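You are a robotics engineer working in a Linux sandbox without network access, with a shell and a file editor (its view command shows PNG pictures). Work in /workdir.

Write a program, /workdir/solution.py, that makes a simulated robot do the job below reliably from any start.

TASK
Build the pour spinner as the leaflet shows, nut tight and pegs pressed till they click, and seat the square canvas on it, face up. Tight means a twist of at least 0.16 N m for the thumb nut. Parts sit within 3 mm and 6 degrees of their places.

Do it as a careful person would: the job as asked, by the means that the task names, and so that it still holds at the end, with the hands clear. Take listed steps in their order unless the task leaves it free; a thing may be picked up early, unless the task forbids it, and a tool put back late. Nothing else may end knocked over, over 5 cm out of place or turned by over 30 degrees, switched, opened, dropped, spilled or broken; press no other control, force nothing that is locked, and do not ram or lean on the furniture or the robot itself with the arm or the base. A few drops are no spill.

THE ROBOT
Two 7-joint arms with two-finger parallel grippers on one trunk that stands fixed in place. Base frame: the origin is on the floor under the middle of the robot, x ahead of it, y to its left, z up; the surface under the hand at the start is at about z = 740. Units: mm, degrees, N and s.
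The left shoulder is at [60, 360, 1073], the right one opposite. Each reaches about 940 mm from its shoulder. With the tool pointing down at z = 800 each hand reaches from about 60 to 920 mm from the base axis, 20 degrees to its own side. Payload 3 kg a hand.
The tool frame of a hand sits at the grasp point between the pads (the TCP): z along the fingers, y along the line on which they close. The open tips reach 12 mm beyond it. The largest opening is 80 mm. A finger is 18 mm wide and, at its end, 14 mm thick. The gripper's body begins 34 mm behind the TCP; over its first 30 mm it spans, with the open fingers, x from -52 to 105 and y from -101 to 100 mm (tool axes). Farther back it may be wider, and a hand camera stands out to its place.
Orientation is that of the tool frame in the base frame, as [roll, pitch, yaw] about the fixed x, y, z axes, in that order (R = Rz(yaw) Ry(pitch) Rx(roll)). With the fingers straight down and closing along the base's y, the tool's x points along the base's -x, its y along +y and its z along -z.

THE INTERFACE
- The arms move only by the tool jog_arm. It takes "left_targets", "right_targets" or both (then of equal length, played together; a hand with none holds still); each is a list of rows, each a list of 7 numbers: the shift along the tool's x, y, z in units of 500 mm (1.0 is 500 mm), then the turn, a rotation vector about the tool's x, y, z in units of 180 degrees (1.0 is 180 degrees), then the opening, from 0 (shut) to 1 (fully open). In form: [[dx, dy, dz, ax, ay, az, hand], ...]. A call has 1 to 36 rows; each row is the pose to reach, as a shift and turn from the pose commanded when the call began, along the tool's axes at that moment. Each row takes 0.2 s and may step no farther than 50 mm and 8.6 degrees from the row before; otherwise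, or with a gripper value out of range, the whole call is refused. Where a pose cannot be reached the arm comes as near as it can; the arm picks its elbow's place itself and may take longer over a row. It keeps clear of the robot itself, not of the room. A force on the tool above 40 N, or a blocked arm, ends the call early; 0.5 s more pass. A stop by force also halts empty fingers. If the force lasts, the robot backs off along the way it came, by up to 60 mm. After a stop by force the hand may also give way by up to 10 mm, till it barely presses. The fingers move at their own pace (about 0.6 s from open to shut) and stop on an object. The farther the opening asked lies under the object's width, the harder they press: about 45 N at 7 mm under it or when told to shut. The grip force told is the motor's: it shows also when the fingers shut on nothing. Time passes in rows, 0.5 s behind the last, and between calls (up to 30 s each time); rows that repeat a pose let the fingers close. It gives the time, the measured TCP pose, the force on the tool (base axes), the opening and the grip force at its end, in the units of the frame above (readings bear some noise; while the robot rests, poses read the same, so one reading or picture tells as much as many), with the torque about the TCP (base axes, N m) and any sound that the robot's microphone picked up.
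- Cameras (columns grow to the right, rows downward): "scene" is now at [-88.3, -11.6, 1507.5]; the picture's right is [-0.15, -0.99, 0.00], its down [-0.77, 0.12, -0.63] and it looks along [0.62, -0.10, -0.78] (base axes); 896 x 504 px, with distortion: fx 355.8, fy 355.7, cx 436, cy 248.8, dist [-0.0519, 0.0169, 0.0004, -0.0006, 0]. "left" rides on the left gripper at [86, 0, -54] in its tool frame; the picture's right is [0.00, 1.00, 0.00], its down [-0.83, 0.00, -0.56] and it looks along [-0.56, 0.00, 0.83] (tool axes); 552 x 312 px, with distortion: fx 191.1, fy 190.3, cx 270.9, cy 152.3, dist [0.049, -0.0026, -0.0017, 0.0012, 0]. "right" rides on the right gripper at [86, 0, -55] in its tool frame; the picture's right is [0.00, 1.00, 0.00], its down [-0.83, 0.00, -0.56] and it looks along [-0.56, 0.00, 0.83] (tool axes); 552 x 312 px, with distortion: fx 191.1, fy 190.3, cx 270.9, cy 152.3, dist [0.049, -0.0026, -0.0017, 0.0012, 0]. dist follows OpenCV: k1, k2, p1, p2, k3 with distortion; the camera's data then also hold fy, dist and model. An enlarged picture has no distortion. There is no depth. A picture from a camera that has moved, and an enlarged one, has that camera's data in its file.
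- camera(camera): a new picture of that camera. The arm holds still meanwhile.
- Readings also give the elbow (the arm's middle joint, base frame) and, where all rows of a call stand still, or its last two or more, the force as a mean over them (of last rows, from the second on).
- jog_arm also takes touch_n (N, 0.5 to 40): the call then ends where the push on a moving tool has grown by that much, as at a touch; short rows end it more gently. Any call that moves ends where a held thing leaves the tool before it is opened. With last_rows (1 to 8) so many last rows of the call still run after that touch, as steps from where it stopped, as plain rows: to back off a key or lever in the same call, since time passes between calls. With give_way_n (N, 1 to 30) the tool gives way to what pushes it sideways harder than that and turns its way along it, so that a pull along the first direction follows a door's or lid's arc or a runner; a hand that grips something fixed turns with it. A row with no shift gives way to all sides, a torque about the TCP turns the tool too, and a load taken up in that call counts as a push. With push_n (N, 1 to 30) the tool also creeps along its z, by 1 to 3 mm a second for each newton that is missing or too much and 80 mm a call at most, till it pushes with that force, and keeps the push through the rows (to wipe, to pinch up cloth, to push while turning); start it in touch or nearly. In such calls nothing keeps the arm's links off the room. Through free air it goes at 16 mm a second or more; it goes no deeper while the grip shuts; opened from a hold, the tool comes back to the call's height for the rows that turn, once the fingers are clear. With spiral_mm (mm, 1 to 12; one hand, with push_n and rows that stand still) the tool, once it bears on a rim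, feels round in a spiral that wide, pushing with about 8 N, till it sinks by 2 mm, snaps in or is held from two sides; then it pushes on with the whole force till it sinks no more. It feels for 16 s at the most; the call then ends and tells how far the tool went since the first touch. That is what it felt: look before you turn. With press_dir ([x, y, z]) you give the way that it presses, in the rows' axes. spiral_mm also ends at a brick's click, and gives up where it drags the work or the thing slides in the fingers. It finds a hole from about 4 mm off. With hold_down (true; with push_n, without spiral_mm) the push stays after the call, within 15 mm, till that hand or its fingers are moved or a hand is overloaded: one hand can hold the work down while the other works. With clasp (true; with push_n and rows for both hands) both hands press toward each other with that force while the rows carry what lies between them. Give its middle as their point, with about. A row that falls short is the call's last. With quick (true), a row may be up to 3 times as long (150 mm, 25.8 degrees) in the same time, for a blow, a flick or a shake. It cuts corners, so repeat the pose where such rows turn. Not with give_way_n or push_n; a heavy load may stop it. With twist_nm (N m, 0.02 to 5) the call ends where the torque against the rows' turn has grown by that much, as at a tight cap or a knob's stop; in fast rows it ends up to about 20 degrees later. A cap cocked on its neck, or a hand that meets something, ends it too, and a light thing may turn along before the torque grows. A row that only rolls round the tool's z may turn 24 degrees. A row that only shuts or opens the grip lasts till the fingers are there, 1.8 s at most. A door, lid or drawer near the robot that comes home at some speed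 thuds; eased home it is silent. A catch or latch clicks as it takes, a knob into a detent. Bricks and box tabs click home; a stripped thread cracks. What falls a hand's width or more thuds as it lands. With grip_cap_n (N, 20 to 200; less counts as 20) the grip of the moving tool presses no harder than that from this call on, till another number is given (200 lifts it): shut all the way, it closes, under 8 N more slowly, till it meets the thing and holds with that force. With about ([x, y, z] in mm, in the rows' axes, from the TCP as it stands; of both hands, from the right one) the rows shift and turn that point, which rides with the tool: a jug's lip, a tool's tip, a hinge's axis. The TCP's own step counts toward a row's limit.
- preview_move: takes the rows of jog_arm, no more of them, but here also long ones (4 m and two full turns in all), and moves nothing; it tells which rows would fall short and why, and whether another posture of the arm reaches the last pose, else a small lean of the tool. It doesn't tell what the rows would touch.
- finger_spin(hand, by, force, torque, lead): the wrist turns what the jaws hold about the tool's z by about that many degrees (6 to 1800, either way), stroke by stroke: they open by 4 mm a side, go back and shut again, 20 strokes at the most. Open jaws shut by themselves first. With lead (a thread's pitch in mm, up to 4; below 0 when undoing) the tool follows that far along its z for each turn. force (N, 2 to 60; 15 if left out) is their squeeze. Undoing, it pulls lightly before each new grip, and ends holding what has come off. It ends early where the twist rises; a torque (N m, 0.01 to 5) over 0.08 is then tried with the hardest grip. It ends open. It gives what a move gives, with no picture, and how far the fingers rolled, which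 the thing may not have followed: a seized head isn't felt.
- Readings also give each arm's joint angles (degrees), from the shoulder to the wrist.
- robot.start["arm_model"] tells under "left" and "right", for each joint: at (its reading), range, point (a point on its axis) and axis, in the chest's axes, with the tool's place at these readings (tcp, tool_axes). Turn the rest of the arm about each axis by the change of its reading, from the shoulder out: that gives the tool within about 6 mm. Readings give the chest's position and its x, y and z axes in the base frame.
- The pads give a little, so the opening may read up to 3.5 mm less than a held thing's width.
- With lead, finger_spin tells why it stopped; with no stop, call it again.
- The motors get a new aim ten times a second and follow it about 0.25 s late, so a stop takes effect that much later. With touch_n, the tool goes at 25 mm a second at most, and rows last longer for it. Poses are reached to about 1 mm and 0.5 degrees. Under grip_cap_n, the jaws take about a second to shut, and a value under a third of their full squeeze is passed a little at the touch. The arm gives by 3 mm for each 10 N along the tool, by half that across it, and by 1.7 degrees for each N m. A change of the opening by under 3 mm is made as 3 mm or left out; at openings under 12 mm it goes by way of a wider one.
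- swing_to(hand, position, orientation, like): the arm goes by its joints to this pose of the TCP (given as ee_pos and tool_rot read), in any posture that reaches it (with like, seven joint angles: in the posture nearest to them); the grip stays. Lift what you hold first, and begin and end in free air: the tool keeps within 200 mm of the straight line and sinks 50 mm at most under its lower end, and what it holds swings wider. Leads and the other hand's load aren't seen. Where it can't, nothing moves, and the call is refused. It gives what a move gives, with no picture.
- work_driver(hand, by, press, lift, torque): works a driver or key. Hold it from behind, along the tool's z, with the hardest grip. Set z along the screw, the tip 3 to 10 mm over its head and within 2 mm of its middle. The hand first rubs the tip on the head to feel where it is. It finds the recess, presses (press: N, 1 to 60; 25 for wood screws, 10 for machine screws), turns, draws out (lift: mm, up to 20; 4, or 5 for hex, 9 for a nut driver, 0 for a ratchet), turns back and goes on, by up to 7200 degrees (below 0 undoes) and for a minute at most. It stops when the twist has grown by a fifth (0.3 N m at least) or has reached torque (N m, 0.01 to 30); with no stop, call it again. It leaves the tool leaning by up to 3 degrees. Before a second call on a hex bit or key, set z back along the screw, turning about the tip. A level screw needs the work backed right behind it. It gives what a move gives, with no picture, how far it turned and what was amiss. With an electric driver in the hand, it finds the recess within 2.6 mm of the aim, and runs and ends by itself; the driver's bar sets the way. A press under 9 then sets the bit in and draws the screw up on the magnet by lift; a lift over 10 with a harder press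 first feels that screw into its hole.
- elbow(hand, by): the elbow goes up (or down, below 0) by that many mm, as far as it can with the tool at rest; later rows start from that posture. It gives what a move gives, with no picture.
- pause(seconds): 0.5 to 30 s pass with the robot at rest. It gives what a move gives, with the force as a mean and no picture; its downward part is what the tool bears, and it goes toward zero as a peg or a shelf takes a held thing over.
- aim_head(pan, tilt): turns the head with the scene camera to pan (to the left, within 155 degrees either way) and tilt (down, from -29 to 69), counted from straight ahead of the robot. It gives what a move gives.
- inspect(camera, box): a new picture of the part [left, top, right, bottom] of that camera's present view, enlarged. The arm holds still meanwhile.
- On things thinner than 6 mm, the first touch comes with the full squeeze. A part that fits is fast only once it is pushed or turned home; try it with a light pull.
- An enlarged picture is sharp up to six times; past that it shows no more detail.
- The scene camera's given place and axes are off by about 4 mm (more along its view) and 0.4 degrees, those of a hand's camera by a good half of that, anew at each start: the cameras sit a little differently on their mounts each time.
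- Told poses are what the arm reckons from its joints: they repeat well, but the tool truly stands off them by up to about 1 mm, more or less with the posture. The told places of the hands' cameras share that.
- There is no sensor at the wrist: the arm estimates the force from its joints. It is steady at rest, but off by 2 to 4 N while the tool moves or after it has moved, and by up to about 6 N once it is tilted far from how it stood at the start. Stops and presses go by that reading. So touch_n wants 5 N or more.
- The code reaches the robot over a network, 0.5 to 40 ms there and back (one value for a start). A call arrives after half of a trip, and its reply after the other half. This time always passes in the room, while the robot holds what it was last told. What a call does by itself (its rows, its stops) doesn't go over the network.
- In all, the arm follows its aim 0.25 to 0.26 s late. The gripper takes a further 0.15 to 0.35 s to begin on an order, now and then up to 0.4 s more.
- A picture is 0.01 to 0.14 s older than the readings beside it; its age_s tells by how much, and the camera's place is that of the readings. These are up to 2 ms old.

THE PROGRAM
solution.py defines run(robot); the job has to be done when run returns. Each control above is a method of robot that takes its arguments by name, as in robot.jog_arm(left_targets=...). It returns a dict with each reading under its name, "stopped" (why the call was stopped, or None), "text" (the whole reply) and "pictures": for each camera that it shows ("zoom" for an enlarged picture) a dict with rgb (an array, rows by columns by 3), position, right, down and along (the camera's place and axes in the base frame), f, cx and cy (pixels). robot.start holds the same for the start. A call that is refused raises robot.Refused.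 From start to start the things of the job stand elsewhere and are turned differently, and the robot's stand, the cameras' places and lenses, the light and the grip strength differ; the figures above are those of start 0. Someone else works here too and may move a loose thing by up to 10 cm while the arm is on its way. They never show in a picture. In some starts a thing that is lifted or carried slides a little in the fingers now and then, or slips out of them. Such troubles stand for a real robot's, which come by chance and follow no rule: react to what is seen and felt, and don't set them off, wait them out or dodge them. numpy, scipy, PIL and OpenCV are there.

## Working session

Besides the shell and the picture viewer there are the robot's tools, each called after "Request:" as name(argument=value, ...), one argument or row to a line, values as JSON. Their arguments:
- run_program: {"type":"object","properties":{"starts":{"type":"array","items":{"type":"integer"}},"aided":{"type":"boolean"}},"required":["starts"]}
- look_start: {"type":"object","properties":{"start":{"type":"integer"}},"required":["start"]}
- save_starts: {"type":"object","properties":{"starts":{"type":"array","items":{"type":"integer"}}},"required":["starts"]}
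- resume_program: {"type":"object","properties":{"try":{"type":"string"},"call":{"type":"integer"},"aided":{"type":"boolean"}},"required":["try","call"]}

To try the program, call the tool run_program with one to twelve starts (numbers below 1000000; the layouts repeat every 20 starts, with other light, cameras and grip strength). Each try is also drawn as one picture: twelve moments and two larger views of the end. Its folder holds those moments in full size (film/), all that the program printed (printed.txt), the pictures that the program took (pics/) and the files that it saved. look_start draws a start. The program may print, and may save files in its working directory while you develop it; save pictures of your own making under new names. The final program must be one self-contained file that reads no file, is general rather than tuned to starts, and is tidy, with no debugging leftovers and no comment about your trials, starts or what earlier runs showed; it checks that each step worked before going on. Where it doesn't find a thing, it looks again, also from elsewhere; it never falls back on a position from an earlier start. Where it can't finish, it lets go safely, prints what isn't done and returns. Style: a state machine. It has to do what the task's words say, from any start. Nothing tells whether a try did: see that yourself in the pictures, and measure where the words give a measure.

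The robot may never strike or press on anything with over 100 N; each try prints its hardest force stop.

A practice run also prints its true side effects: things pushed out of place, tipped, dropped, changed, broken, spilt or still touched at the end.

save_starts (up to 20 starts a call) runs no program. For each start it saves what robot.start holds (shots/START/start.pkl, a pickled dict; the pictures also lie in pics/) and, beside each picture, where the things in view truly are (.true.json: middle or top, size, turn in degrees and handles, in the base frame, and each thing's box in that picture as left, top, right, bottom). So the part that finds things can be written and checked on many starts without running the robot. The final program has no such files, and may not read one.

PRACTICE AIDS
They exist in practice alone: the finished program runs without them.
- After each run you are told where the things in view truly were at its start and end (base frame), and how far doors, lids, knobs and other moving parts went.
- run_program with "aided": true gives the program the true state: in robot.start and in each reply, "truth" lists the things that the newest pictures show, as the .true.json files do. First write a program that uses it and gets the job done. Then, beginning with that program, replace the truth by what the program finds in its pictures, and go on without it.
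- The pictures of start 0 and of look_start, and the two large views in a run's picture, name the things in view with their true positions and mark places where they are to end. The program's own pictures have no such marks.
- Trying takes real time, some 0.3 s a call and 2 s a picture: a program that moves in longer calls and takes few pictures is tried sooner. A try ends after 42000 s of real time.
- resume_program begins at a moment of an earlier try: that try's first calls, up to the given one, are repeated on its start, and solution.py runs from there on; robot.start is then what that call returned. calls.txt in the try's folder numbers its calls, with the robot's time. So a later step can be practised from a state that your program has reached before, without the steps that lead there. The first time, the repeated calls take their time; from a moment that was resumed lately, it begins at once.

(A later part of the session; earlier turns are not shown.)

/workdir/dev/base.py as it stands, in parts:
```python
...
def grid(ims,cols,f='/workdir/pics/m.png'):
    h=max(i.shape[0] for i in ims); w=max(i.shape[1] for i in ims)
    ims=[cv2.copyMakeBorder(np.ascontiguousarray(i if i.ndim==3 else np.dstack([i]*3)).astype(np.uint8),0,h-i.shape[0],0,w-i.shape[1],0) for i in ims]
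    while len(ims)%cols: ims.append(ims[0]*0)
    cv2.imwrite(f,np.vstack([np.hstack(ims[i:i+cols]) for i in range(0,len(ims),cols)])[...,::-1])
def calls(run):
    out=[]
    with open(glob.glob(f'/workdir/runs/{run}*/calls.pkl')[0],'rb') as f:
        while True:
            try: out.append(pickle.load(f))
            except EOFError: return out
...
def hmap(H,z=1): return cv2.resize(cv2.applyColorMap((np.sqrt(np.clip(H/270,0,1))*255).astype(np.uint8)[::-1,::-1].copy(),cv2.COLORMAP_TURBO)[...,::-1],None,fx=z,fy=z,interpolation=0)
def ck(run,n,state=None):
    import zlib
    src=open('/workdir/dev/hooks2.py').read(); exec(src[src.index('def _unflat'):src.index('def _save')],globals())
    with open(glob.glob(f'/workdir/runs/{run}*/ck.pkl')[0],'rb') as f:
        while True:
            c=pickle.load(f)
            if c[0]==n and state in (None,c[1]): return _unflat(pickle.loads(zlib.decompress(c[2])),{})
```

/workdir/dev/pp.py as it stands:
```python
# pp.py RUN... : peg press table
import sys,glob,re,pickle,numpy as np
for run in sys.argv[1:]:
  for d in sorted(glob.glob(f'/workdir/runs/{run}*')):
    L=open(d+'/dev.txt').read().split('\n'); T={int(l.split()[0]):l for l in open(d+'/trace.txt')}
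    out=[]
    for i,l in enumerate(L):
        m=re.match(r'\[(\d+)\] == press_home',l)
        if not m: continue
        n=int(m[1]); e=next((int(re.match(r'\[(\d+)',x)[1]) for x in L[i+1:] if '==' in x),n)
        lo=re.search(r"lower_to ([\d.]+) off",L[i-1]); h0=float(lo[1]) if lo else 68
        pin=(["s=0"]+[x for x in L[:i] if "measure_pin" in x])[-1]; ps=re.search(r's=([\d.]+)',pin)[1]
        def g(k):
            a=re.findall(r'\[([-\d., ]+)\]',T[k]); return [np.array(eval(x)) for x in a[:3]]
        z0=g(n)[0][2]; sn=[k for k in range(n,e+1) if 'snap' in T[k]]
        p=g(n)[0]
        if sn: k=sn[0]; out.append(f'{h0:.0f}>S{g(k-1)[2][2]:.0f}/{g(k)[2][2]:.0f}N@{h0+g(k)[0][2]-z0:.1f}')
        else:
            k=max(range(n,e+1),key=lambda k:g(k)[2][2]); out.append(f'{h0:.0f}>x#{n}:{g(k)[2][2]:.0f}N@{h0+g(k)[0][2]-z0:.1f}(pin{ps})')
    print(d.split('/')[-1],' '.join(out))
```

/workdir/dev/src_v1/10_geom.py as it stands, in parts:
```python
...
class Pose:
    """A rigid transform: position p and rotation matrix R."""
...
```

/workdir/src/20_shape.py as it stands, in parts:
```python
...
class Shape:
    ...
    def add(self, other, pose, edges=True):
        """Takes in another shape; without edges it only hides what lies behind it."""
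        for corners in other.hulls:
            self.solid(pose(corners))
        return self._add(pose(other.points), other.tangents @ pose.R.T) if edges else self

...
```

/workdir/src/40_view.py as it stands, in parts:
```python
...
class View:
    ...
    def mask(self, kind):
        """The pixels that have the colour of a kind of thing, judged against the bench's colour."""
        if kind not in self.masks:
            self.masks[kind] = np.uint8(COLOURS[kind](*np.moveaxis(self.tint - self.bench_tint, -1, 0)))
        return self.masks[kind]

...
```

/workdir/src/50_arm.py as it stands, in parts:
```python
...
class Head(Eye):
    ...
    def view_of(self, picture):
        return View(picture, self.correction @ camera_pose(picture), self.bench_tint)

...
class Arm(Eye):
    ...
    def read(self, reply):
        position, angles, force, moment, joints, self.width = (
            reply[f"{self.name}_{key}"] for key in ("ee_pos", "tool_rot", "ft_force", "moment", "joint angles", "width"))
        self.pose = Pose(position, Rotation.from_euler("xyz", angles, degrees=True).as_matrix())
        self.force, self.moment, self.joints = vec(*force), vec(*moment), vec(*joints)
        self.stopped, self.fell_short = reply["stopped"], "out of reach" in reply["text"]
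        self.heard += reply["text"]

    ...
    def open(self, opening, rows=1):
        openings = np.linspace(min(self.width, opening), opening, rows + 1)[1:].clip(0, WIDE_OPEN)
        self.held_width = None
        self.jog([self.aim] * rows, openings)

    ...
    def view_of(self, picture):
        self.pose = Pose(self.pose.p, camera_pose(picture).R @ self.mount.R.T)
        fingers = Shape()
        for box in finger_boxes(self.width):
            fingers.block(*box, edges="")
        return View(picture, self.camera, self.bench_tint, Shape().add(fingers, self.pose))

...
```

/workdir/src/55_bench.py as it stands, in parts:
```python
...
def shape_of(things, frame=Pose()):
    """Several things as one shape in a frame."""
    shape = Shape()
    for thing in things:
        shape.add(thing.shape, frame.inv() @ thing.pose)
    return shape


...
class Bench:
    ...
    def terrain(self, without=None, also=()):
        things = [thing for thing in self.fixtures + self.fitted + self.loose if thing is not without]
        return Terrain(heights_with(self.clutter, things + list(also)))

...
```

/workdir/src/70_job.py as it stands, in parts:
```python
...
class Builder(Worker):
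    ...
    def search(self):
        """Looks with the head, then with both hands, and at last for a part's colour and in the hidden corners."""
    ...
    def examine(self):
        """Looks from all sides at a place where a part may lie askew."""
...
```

```bash
cd /workdir && cat > dev/b8.py <<'E'
exec(open('/workdir/dev/base.py').read())
ims=[]
for run in ('022_start63','022_start62','022_start65'):
    b=ck(run,30); C=calls(run)
    ims.append(hmap(b.bench.terrain().widened[0]-b.bench.z))
C=calls('022_start63'); ims.append(cv2.resize(np.asarray(C[0][2]['pictures']['scene']['rgb'])[:,:740],(660,450)))
grid(ims,2)
E
python3 dev/b8.py; python3 dev/pp.py 022_start66;  awk -F'[][]' '$2>=440 && $2<=600' runs/022_start66/dev.txt | grep "measure_pin\|measure_grip [TF]\|home_in\|lower_to" | cut -c1-130
```

```text
022_start66 69>S15/15N@60.1 69>S19/18N@60.5 72>x#463:14N@70.4(pin0.94) 73>x#482:13N@70.4(pin0.96) 73>x#499:10N@70.9(pin0.96) 72>x#516:9N@70.4(pin0.97) 73>x#570:14N@70.1(pin0.95) 72>x#588:13N@70.2(pin0.97) 70>S12/10N@60.9 69>S18/18N@60.6
[457]    measure_grip True [-0.13  0.1  13.97] rv[-178.5  -23.5    0. ]
[457]    refine_any measure_pin orange arm s=0.94 [609.64 -40.29 792.9 ] rv[-0.   0.  44.8]
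[462]    home_in miss [ 0.72 -0.22  0.47]
[463]    lower_to 72.5 off [ 0.65 -0.15]
[476]    measure_grip True [-0.16  0.21 13.97] rv[-178.5  -23.5    0. ]
[476]    refine_any measure_pin orange arm s=0.96 [609.59 -39.12 792.9 ] rv[ 0.  -0.  42.6]
[481]    home_in miss [ 0.44  0.05 -0.04]
[482]    lower_to 72.7 off [0.65 0.11]
[495]    measure_grip True [-0.17  0.24 13.97] rv[-178.5  -23.5    0. ]
[495]    refine_any measure_pin orange arm s=0.96 [609.47 -39.27 792.9 ] rv[-0.   0.  41.2]
[498]    home_in miss [ 0.1  -0.04 -0.13]
[499]    lower_to 73.0 off [-0.47 -0.03]
[511]    measure_grip True [-0.17  0.25 13.97] rv[-178.5  -23.5    0. ]
[511]    refine_any measure_pin orange arm s=0.97 [609.55 -39.6  792.9 ] rv[-0.   0.  38.1]
[515]    home_in miss [ 0.19 -0.04  0.66]
[516]    lower_to 72.2 off [ 0.83 -0.24]
[564]    measure_grip True [-0.69  0.02 14.32] rv[  23.5 -178.5    0. ]
[564]    refine_any measure_pin orange arm s=0.95 [609.9  -39.72 792.9 ] rv[-0.   0.  40.3]
[569]    home_in miss [ 0.26 -0.09  0.62]
[570]    lower_to 72.7 off [ 0.69 -0.12]
[583]    measure_grip True [-0.79 -0.   14.32] rv[  23.5 -178.5    0. ]
[583]    refine_any measure_pin orange arm s=0.97 [609.17 -39.18 792.9 ] rv[-0.   0.  38.4]
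[587]    home_in miss [0.06 0.18 0.31]
[588]    lower_to 72.4 off [-0.4   0.07]
```

View /workdir/pics/m.png

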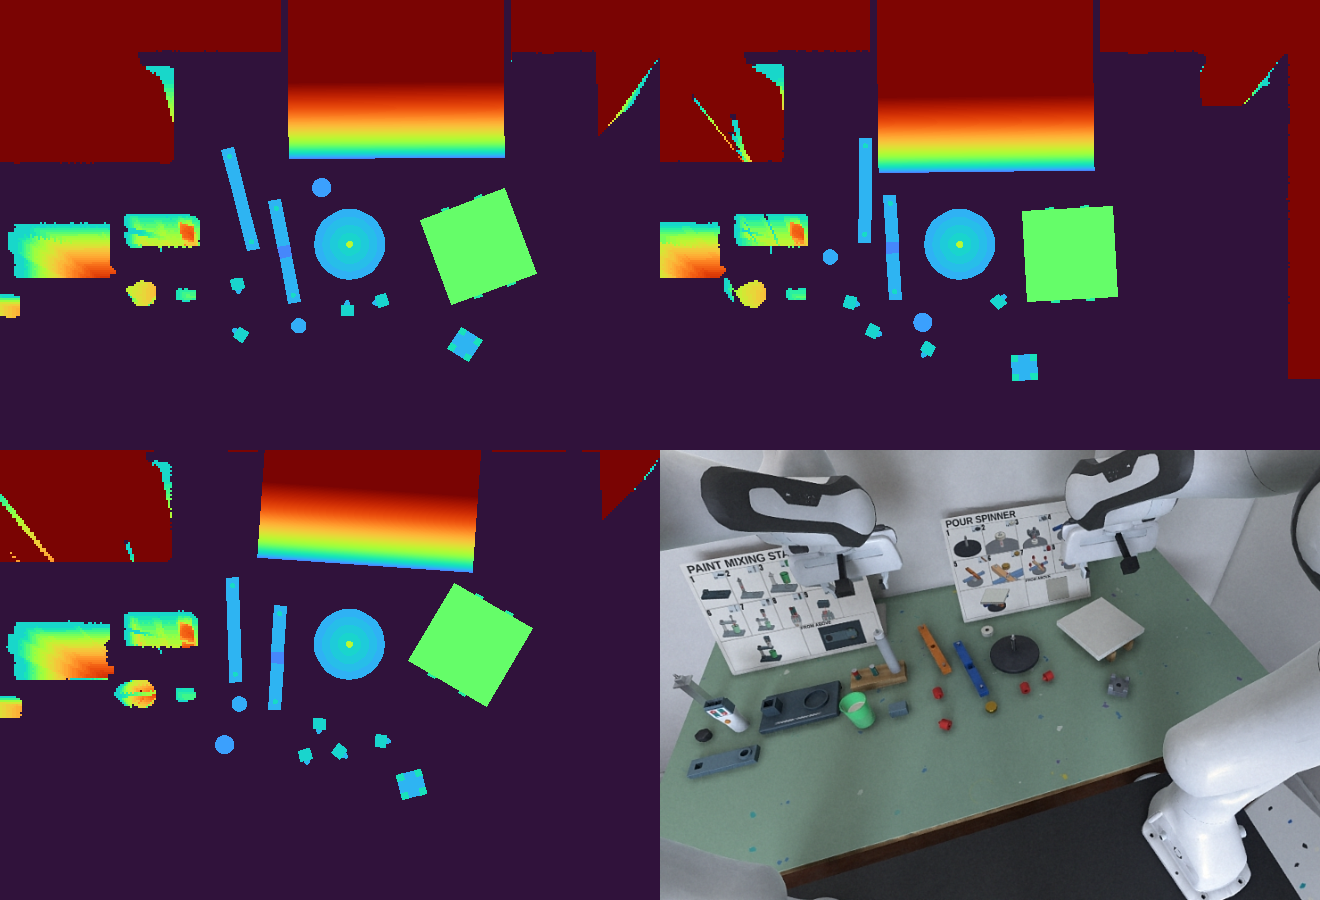

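```bash
cd /workdir && cat > dev/b9.py <<'E'
exec(open('/workdir/dev/base.py').read())
import re
NAMES={'ring':'thrust ring','hub':'slotted hub','blue arm':'blue spinner arm','orange arm':'orange spinner arm','nut':'thumb nut','peg':'canvas peg','canvas':'square canvas'}
_c={}
def exam(run,n,off=0):
    if run not in _c: _c.clear(); _c[run]=calls(run)
    C=_c[run]; b=ck(run,n,'examine'); L=open(glob.glob(f'/workdir/runs/{run}*/dev.txt')[0]).read()
    e=int(re.search(r'\[%d\] == examine.*?\[(\d+)\]    clumps'%n,L,re.S)[1]); views=[]; T={}
    for k in range(n+1,e+1):
        name,kw,r=C[k-off]
        for A in b.arms:
            if A.name+'_ee_pos' in r: A.read(r)
            if kw.get('camera')==A.name:
                v=A.view_of(r['pictures']['zoom']); v.cover.add(shape_of(b.bench.fitted),Pose(),edges=False); views.append(v)
                T.update({tuple(t['centre']):t for t in r['truth'] if t['name']==NAMES[b.clues[0][0]]})
    return b,views,list(T.values())
if __name__=='__main__':
    ims=[]
    for run,n in (('022_start63',54),('022_start62',230),('022_start62',144)):
        b,V,T=exam(run,n); k=b.clues[0][0]; print(k,b.clues[0][1],[(t['centre'],t['yaw'],t['tilt']) for t in T])
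        for v in V[:3]:
            im=v.rgb.copy(); m=v.mask(k)>0; im[m&~ndimage.binary_erosion(m)]=(0,255,0); ims.append(im)
    grid(ims,3)
E
python3 dev/b9.py; awk -F'[][]' '$2>=96 && $2<=252' runs/022_start62/dev.txt | grep -v "next_step\|find_parts [hon]\|measure_\|find_flat" | cut -c1-160
```

```text
ring [ 619.96 -141.93  758.4 ] [([610.0, -140.0, 770.0], 6.0, 0)]
peg [493.79 174.03 769.11] [([437.0, 129.0, 752.0], 66.0, 90), ([495.0, 174.0, 752.0], 74.0, 90), ([401.0, 26.0, 752.0], -34.0, 90), ([495.0, -166.0, 752.0], 105.0, 90)]
peg [ 492.28 -167.73  752.04] [([437.0, 129.0, 752.0], 66.0, 90), ([495.0, 174.0, 752.0], 74.0, 90), ([401.0, 26.0, 752.0], -34.0, 90), ([495.0, -166.0, 752.0], 105.0, 90)]
[96] INJECTED peg [447.9 -48.2 803.1]
[96] TROUBLE the part slipped out of the fingers
[96] == recover peg 
[100] == review peg 
[105] == search peg 
[110]    find_parts blue arm 0.90 [604.  97. 753.] t0
[110]    find_parts peg 0.93 [435. 129. 752.] t90 | 0.92 [493. 174. 752.] t90 | 0.89 [ 530. -151.  752.] t90 | 0.88 [398.  25. 752.] t90
[110]    choose None
[110] == approach peg [ 541.4  -160.76  752.04] rv[-103.9   38.2  103.9]
[110]    choose None
[110] == examine peg 
[125]    clumps [[534.0, -149.0, 755.0]]
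[125]    refine_any fit peg s=0.65 [ 543.39 -159.24  751.83] rv[-97.6  -7.1  70.3]
[125]    refine_any fit peg s=0.65 [ 543.39 -159.24  751.83] rv[-97.6  -7.1  70.3]
[125]    choose None
[125] == approach peg [ 543.39 -159.24  751.83] rv[-97.6  -7.1  70.3]
[125]    choose None
[125] == make_room peg 
[125]    stroke left cost 11.0 [ 575.14 -149.87  758.44] rv[127.3 127.3   0. ] to [ 521. -150.  758.]
[133] == review peg 
[140] == search peg 
[144]    find_parts blue arm 0.90 [604.  97. 753.] t0
[144]    find_parts peg 0.92 [493. 175. 752.] t90 | 0.91 [435. 129. 752.] t90 | 0.89 [398.  25. 752.] t90 | 0.88 [ 492. -168.  752.] t90
[144]    choose None
[144] == approach peg [ 506.25 -163.86  752.04] rv[ 119.    16.2 -119. ]
[144]    choose None
[144] == examine peg 
[159]    clumps [[498.0, -165.0, 752.0]]
[159]    refine_any fit peg s=0.34 [ 500.62 -165.87  741.43] rv[-5.4 -6.6 24. ]
[159]    refine_any fit peg s=0.34 [ 500.61 -165.84  741.49] rv[-5.5 -6.7 24. ]
[159] == search peg 
[165]    find_parts blue arm 0.90 [604.  97. 753.] t0
[165]    find_parts peg 0.92 [493. 174. 752.] t90 | 0.92 [435. 129. 752.] t90 | 0.89 [398.  25. 752.] t90
[179]    find_parts blue arm 0.90 [604.  97. 753.] t0
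[179]    find_parts peg 0.92 [493. 174. 752.] t90 | 0.92 [435. 129. 752.] t90 | 0.89 [398.  25. 752.] t90
[179]    find_parts peg 0.90 [438. 129. 752.] t90 | 0.88 [401.  25. 752.] t90 | 0.86 [495. 173. 752.] t90
[179]    find_parts peg 0.91 [400.  26. 752.] t90 | 0.87 [437. 129. 752.] t90 | 0.85 [495. 174. 752.] t90
[179]    find_parts peg 0.91 [497. 182. 752.] t90 | 0.89 [437. 128. 752.] t90 | 0.89 [400.  25. 752.] t90
[179]    find_parts peg 0.90 [437. 128. 752.] t90 | 0.89 [495. 172. 752.] t90 | 0.88 [400.  24. 752.] t90
[179]    clumps [[497.0, -165.0, 755.0], [494.0, 173.0, 769.0], [440.0, 132.0, 769.0], [440.0, 146.0, 753.0], [403.0, 24.0, 770.0], [506.0, 188.0, 752.0]]
[179] == examine peg 
[194]    clumps [[498.0, 178.0, 767.0], [443.0, 133.0, 766.0], [506.0, 174.0, 745.0], [444.0, 144.0, 752.0], [509.0, 179.0, 751.0]]
[194]    refine_any fit peg s=0.38 [499.55 178.09 739.5 ] rv[   3.2   -1.2 -103.1]
[194]    refine_any fit peg s=0.38 [499.55 178.08 739.52] rv[   3.1   -1.2 -103.1]
[194]    refine_any fit peg s=0.83 [443.01 142.61 751.3 ] rv[  10.5 -105.2   91.2]
[194]    refine_any fit peg s=0.83 [443.02 142.61 751.31] rv[  10.5 -105.3   91.1]
[194]    choose right cost 6.1 [552.  93. 754.] yaw -175 lean 0 direct
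[194] == approach blue arm [603.56  97.3  740.04] rv[ 0. -0.  5.]
[194]    choose right cost 6.1 [552.  93. 754.] yaw -175 lean 0 direct
[197]    find_parts blue arm 
[197]    refine_any locate blue arm s=0.95 [606.27  97.43 739.94] rv[ 0. -0.  5.]
[197]    choose right cost 1.7 [554.  93. 754.] yaw -175 lean 0 direct
[197] == grasp blue arm [606.27  97.43 739.94] rv[ 0. -0.  5.]
[201] == offer blue arm 
[203] INJECTED blue arm [618.8  22.1 849.1]
[203] TROUBLE the part slipped out of the fingers
[203] == recover blue arm 
[207] == review blue arm 
[212] == search blue arm 
[216]    find_parts blue arm 0.89 [499.   1. 752.] t90
[216]    find_parts peg 0.92 [493. 175. 752.] t90 | 0.91 [435. 129. 752.] t90 | 0.89 [398.  25. 752.] t90
[230]    find_parts blue arm 0.89 [499.   1. 752.] t90
[230]    find_parts peg 0.92 [493. 175. 752.] t90 | 0.91 [435. 129. 752.] t90 | 0.89 [398.  25. 752.] t90
[230]    find_parts peg 0.89 [437. 129. 752.] t90 | 0.87 [495. 174. 752.] t90 | 0.87 [401.  26. 752.] t90
[230]    find_parts peg 0.90 [400.  26. 752.] t90 | 0.87 [437. 129. 752.] t90 | 0.86 [495. 174. 752.] t90
[230]    find_parts peg 0.90 [437. 129. 752.] t90 | 0.90 [497. 182. 752.] t90 | 0.88 [400.  25. 752.] t90
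[230]    find_parts peg 0.90 [437. 128. 752.] t90 | 0.90 [495. 172. 752.] t90 | 0.87 [400.  25. 752.] t90
[230]    clumps [[496.0, -164.0, 755.0], [494.0, 174.0, 769.0], [439.0, 132.0, 769.0], [405.0, 24.0, 770.0], [441.0, 146.0, 752.0], [416.0, 20.0, 751.0]]
[230] == examine blue arm 
[245]    clumps [[498.0, 178.0, 768.0], [506.0, 176.0, 745.0], [443.0, 134.0, 766.0], [443.0, 144.0, 751.0]]
[245]    refine_any fit peg s=0.39 [496.16 179.51 741.19] rv[  6.2   6.5 -24.1]
[245]    refine_any fit peg s=0.39 [496.14 179.47 741.07] rv[  5.5   6.6 -24.1]
[245]    refine_any fit peg s=0.38 [496.28 179.16 741.03] rv[  3.3   4.9 -13.4]
[245]    refine_any fit peg s=0.39 [496.2  179.25 741.05] rv[  3.7   5.5 -13.4]
[245] cpu 8.0
[245]    choose right cost 8.7 [498.  42. 755.] yaw 85 lean 12 release [328. 145. 805.]
[245] == approach blue arm [486.45   1.86 752.04] rv[71.6 65.6 65.6]
[245]    choose right cost 8.7 [498.  42. 755.] yaw 85 lean 12 release [328. 145. 805.]
[249]    find_parts blue arm 
[249]    refine_any locate blue arm s=0.95 [488.85   0.82 752.08] rv[71.6 65.5 65.5]
[249]    choose right cost 3.5 [500.  41. 755.] yaw 85 lean 12 release [328. 145. 805.]
[249] == grasp blue arm [488.85   0.82 752.08] rv[71.6 65.5 65.5]
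[252] TROUBLE the fingers did not close on the part
[252] == recover blue arm 
```

View /workdir/pics/m.png

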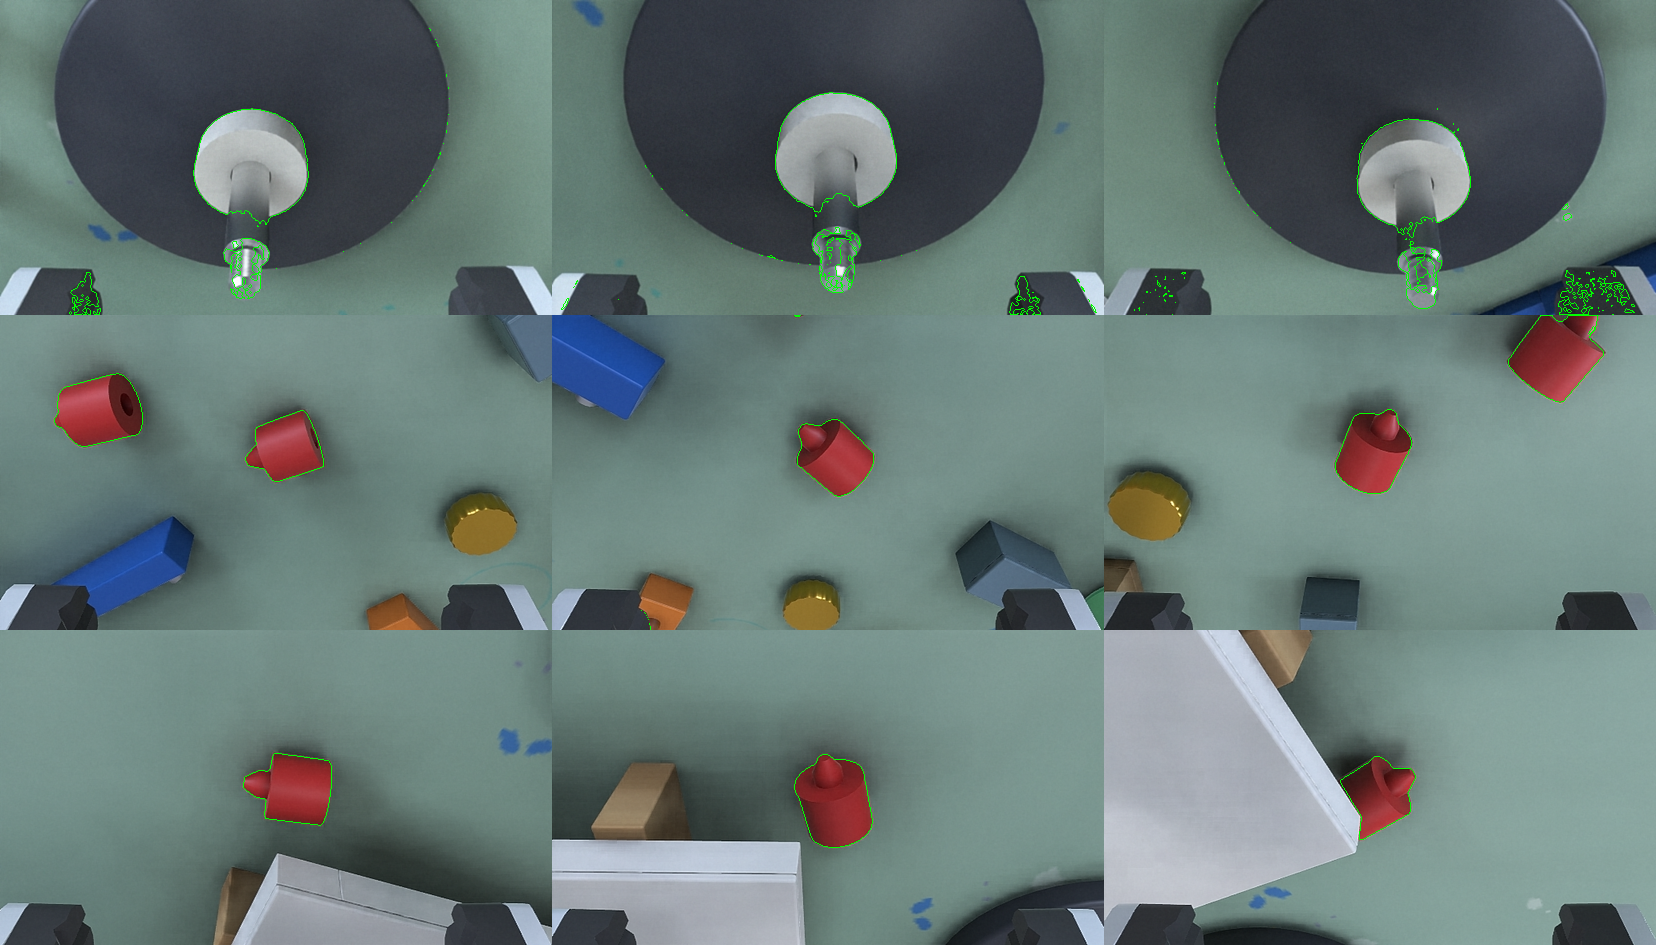

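```bash
cd /workdir && wc -l src/*.py && ls runs | tail -30
```

```text
    15 src/00_head.py
   107 src/10_geom.py
   116 src/20_shape.py
   114 src/25_kit.py
    71 src/30_kin.py
   123 src/40_view.py
   231 src/45_fit.py
    52 src/46_bulk.py
   191 src/50_arm.py
   156 src/55_bench.py
   218 src/58_plan.py
   293 src/65_work.py
   528 src/70_job.py
  2215 total
019_start23
019_start24
019_start25
019_start26
019_start27
019_start28
019_start29
019_start40
019_start41
020_start20
021_start22
021_start28
021_start42
021_start43
021_start44
021_start45
021_start46
021_start47
021_start48
021_start49
021_start60
021_start61
022_start62
022_start63
022_start64
022_start65
022_start66
022_start67
022_start68
022_start69
```

```bash
cd /workdir && cat src/00_head.py src/10_geom.py src/20_shape.py src/25_kit.py
```

```text
"""Builds the pour spinner from its kit and seats the square canvas on it."""

import math
from collections import Counter, namedtuple
from contextlib import suppress
from enum import Enum, auto
from functools import cached_property, lru_cache
from itertools import product

import cv2
import numpy as np
from scipy import ndimage
from scipy.spatial import ConvexHull
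from scipy.spatial.transform import Rotation

# ------------------------------------------------------------------ geometry

UP = np.array([0.0, 0.0, 1.0])


def vec(*values):
    return np.array(values, float)


def unit(v):
    v = np.asarray(v, float)
    return v / np.maximum(np.linalg.norm(v, axis=-1, keepdims=True), 1e-12)


def norm(v):
    return float(np.linalg.norm(v))


def turn(rotvec):
    """Rotation matrix of a rotation vector in degrees."""
    return cv2.Rodrigues(np.radians(np.asarray(rotvec, float)))[0]


def turn_of(R):
    """Rotation vector, in degrees, of a rotation matrix."""
    return Rotation.from_matrix(R).as_rotvec(degrees=True)


def heading(degrees):
    return vec(math.cos(math.radians(degrees)), math.sin(math.radians(degrees)), 0)


def bearing(v):
    return math.degrees(math.atan2(v[1], v[0]))


def wrap(degrees, period=360.0):
    return (degrees + period / 2) % period - period / 2


def angle_between(a, b):
    return math.degrees(math.acos(float(np.clip(unit(a) @ unit(b), -1, 1))))


def turn_onto(a, b):
    """The smallest rotation that takes direction a to direction b."""
    return turn(unit(np.cross(a, b)) * angle_between(a, b))


class Pose:
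    """A rigid transform: position p and rotation matrix R."""

    def __init__(self, p=(0, 0, 0), R=None):
        self.p = np.array(p, float)
        self.R = np.eye(3) if R is None else R

    def __matmul__(self, other):
        return Pose(self.p + self.R @ other.p, self.R @ other.R)

    def __call__(self, points):
        return np.asarray(points, float) @ self.R.T + self.p

    def inv(self):
        return Pose(-self.R.T @ self.p, self.R.T)

    def shifted(self, by):
        return Pose(self.p + by, self.R)

    def raised(self, by):
        return self.shifted(UP * by)

    def at_height(self, z):
        return self.raised(z - self.p[2])

    def turned(self, R, about=None):
        about = self.p if about is None else about
        return Pose(about + R @ (self.p - about), R @ self.R)

    def toward(self, other, share):
        return Pose(self.p + (other.p - self.p) * share, turn(turn_of(other.R @ self.R.T) * share) @ self.R)

    def gap(self, other):
        """Distance in mm and angle in degrees to another pose."""
        cosine = (np.sum(self.R * other.R) - 1) / 2
        return norm(other.p - self.p), math.degrees(math.acos(min(1.0, max(-1.0, cosine))))

    @property
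    def yaw(self):
        return bearing(self.R[:, 0])

    @property
    def tilt(self):
        return angle_between(self.R[:, 2], UP)


def level(p, yaw=0.0):
    return Pose(p, turn(UP * yaw))


def fingers_down(yaw):
    """Tool axes with the fingers down and the hand camera looking toward the bearing yaw."""
    return turn(UP * yaw) @ np.diag([-1.0, 1.0, -1.0])


def hand_yaw(pose):
    return bearing(-turn_onto(pose.R[:, 2], -UP) @ pose.R[:, 0])

# ------------------------------------------------------------------ shapes

class Shape:
    """A rigid thing as sampled edges, round walls and convex solids, in its own frame."""

    def __init__(self, spacing=1.5):
        self.spacing = spacing
        self.points = np.zeros((0, 3))
        self.tangents = np.zeros((0, 3))
        self.walls = []
        self.solids = []
        self.hulls = []

    def _add(self, points, tangents):
        self.points = np.vstack([self.points, points])
        self.tangents = np.vstack([self.tangents, tangents])
        return self

    def _segment(self, a, b):
        count = max(2, int(norm(b - a) / self.spacing))
        share = ((np.arange(count) + 0.5) / count)[:, None]
        return a + (b - a) * share, np.tile(unit(b - a), (count, 1))

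    def line(self, a, b):
        return self._add(*self._segment(vec(*a), vec(*b)))

    def circle(self, radius, z, x=0.0):
        count = max(24, int(2 * math.pi * radius / self.spacing))
        a = np.arange(count) * 2 * math.pi / count
        points = np.column_stack([x + radius * np.cos(a), radius * np.sin(a), np.full(count, float(z))])
        return self._add(points, np.column_stack([-np.sin(a), np.cos(a), 0 * a]))

    def solid(self, corners):
        corners = np.array(corners, float)
        self.hulls.append(corners)
        self.solids.append(np.unique(np.round(ConvexHull(corners).equations, 5), axis=0))
        return self

    def block(self, xs, ys, zs, taper=0.0, edges="top side foot"):
        def ring(z, inset):
            x0, x1, y0, y1 = min(xs) + inset, max(xs) - inset, min(ys) + inset, max(ys) - inset
            return [(x0, y0, z), (x1, y0, z), (x1, y1, z), (x0, y1, z)]
        foot, top = ring(zs[0], 0), ring(zs[1], taper)
        for k in range(4):
            for kind, a, b in (("foot", foot[k - 1], foot[k]), ("top", top[k - 1], top[k]), ("side", foot[k], top[k])):
                if kind in edges:
                    self.line(a, b)
        return self.solid(foot + top)

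    def round(self, radii, zs, x=0.0, edges="top side foot"):
        for kind, radius, z in zip(("foot", "top"), radii, zs):
            if kind in edges:
                self.circle(radius, z, x)
        if "side" in edges:
            self.walls.append((x, radii, zs))
        return self.solid([vec(x, 0, z) + radius * heading(a)
                           for radius, z in zip(radii, zs) for a in range(0, 360, 10)])

    def add(self, other, pose, edges=True):
        """Takes in another shape; without edges it only hides what lies behind it."""
        for corners in other.hulls:
            self.solid(pose(corners))
        return self._add(pose(other.points), other.tangents @ pose.R.T) if edges else self

    def hides(self, points, eye, inset=0.12):
        """Which of the points lie behind or inside the solids, seen from eye."""
        hidden = np.zeros(len(points), bool)
        for planes in self.solids:
            near = points @ planes[:, :3].T + planes[:, 3] + inset
            rate = planes[:, :3] @ eye + planes[:, 3] + inset - near
            crossing = -near / np.where(np.abs(rate) < 1e-9, 1e-9, rate)
            enter = np.where(rate <= -1e-9, crossing, 0).max(1).clip(0)
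            leave = np.where(rate > -1e-9, crossing, 1).min(1).clip(None, 1)
            hidden |= enter < leave
        return hidden

    def outline(self, eye):
        """Points and tangents of all the edges that show from eye."""
        points, tangents = [self.points], [self.tangents]
        for x, (r0, r1), (z0, z1) in self.walls:
            sight = eye - vec(x, 0, z0)
            cosine = (r0 + (r1 - r0) * sight[2] / (z1 - z0)) / max(norm(sight[:2]), 1e-6)
            if abs(cosine) < 0.95:
                for side in (-1, 1):
                    out = heading(bearing(sight) + side * math.degrees(math.acos(cosine)))
                    line = self._segment(vec(x, 0, z0) + r0 * out, vec(x, 0, z1) + r1 * out)
                    points.append(line[0])
                    tangents.append(line[1])
        points, tangents = np.vstack(points), np.vstack(tangents)
        shown = ~self.hides(points, eye)
        return points[shown], tangents[shown]

    @cached_property
    def corners(self):
        return np.vstack(self.hulls)

    @cached_property
    def middle(self):
        return (self.points.min(0) + self.points.max(0)) / 2

    @cached_property
    def radius(self):
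        return float(np.linalg.norm(self.corners - self.middle, axis=1).max())

    def contains(self, points, margin=0.0):
        return np.any([(points @ planes[:, :3].T + planes[:, 3]).max(1) < margin for planes in self.solids], axis=0)

    @cached_property
    def cloud(self):
        """Points that fill the shape, for keeping clear of it."""
        axes = [np.linspace(low + 0.2, high - 0.2, int((high - low) / 6) + 2)
                for low, high in zip(self.corners.min(0), self.corners.max(0))]
        grid = np.stack(np.meshgrid(*axes), -1).reshape(-1, 3)
        return np.vstack([grid[self.contains(grid)], self.points[::4]])


# ------------------------------------------------------------------ the kit (mm)

DISC_RIM, SPINDLE_FOOT, SPINDLE_SHOULDER, SPINDLE_TOP = 12.0, 24.0, 68.4, 81.0
THREAD_PITCH, THREAD_DEGREES = 1.25, 2100.0
STUD_REACH, STUD_HEIGHT, PEG_BODY = 88.5, 10.0, 20.0
REST_TOP, REST_HALF_WIDTH, CANVAS_HALF, CANVAS_THICKNESS = 35.0, 43.0, 90.0, 16.0
LEAFLET_HALF_WIDTH, LEAFLET_LEAN = 210.0, 30.0

ARMS = ("blue arm", "orange arm")

# The height of each part's underside over the bench once it is fitted, and the width by which it is gripped.
SEATS = {"ring": 24.0, "hub": 36.0, "blue arm": 52.0, "orange arm": 52.0, "nut": 70.0, "peg": 68.0, "canvas": 88.0}
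WIDTHS = {"ring": 36.0, "hub": 50.0, "blue arm": 24.0, "orange arm": 24.0, "nut": 29.5, "peg": 24.0, "canvas": 16.0}


def base_shape():
    shape = Shape(1.5).round((70, 70), (0, DISC_RIM))
    radii, heights = np.linspace(70, 6, 5), np.linspace(DISC_RIM, SPINDLE_FOOT, 5)
    for k in range(4):
        shape.round(radii[k:k + 2], heights[k:k + 2], edges="")
    shape.spacing = 0.6
    shape.round((6, 6), (SPINDLE_FOOT, SPINDLE_SHOULDER), edges="top side")
    shape.round((4, 4), (SPINDLE_SHOULDER, 79.2), edges="top side")
    return shape.round((4, 3), (79.2, SPINDLE_TOP), edges="top")


def hub_shape():
    shape = Shape(1).block((-25, 25), (-25, 25), (0, 15.8)).circle(6.7, 15.8).circle(6.7, 0)
    for x, y in ((1, 1), (1, -1), (-1, 1), (-1, -1)):
        xs, ys = (12.5 * x, 25 * x), (12.5 * y, 25 * y)
        shape.block(xs, ys, (15, 26), edges="top side").block(xs, ys, (26, 29), 2, "top side")
    return shape


def arm_shape(bridge):
    shape = Shape(1.5).block((-12.4, 12.4), (-12, 12), bridge)
    for side in (-1, 1):
        shape.block((12.4 * side, 104 * side), (-12, 12), (0, 15.8))
    shape.spacing = 0.8
    for x in (-STUD_REACH, STUD_REACH):
        shape.round((4, 4), (15.8, 24.5), x, "top side").round((4, 2.5), (24.5, 26), x, "top")
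    return shape.circle(6.6, bridge[0]).circle(6.6, bridge[1])


def peg_shape():
    shape = Shape(0.8).round((12, 12), (0, PEG_BODY)).circle(4.4, 0)
    shape.round((5, 5), (PEG_BODY, 24.2), edges="side foot")
    return shape.round((5, 2), (24.2, 29), edges="side top")


def rest_shape():
    shape = Shape(3)
    for side in (-1, 1):
        shape.block((-95, 95), (27 * side, REST_HALF_WIDTH * side), (0, REST_TOP))
    return shape


def leaflet_shape():
    """The leaning board, from the middle of its foot."""
    board = Shape(6).block((0, 6), (-LEAFLET_HALF_WIDTH, LEAFLET_HALF_WIDTH), (0, 300))
    return Shape().add(board, Pose(UP * 4, turn((0, LEAFLET_LEAN, 0))))


def pads_shape(opening):
    """The edges of the finger pads that the hand's own camera sees, in the tool frame."""
    shape = Shape(0.5)
    for side in (-1, 1):
        face, root, back = (side * (opening / 2 + depth) for depth in (1.0, 8.4, 9.5))
        shape.line((8.75, back, -5), (8.75, back, 8)).line((8, root, -6), (-8, root, -6))
        shape.line((-8.75, face, -6), (-8.75, root, -6)).line((8.75, face, 9.2), (8.75, root, 9.2))
    return shape


SHAPES = {
    "base": base_shape(),
    "ring": Shape(0.8).round((18, 18), (0, 12)).circle(6.5, 12).circle(6.5, 0),
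    "hub": hub_shape(),
    "blue arm": arm_shape((0, 7.7)),
    "orange arm": arm_shape((8.2, 15.8)),
    "nut": Shape(0.8).round((14.3, 14.3), (3.1, 14)).round((10.8, 10.8), (0, 3.1), edges="foot").circle(4.3, 0),
    "peg": peg_shape(),
    "canvas": Shape(3).block((-CANVAS_HALF, CANVAS_HALF), (-CANVAS_HALF, CANVAS_HALF), (0, CANVAS_THICKNESS)),
    "rest": rest_shape(),
    "leaflet": leaflet_shape(),
}


def finger_boxes(opening):
    """The two fingers as boxes (x, y and z ranges) in the tool frame."""
    boxes = []
    for side in (-1, 1):
        for width, inner, outer, zs in ((9, 0, 14, (-6, 12)), (10, 8, 20, (-14, -6)), (11, 12, 26, (-34, -14))):
            boxes.append(((-width, width), sorted((side * (opening / 2 + inner), side * (opening / 2 + outer))), zs))
    return boxes


HAND_BOXES = [
    ((-20, 20), (-94, 94), (-40, -34)), ((-24, 24), (-100, 100), (-125, -40)),
    ((-52, -28), (-17, 17), (-80, -45)), ((78, 98), (-15, 15), (-82, -51)),
    ((30, 110), (-15, 15), (-96, -62)), ((-46, 46), (-46, 46), (-290, -90)),
]


def box_skin(box, spacing):
    axes = [np.linspace(low, high, math.ceil((high - low) / spacing) + 1) for low, high in box]
    grid = np.stack(np.meshgrid(*axes), -1).reshape(-1, 3)
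    return grid[((grid == grid.min(0)) | (grid == grid.max(0))).any(1)]


@lru_cache
def hand_cloud(opening):
    """Points on the skin of the hand, in the tool frame."""
    return np.vstack([box_skin(box, 4) for box in finger_boxes(opening)] + [box_skin(box, 9) for box in HAND_BOXES])
```

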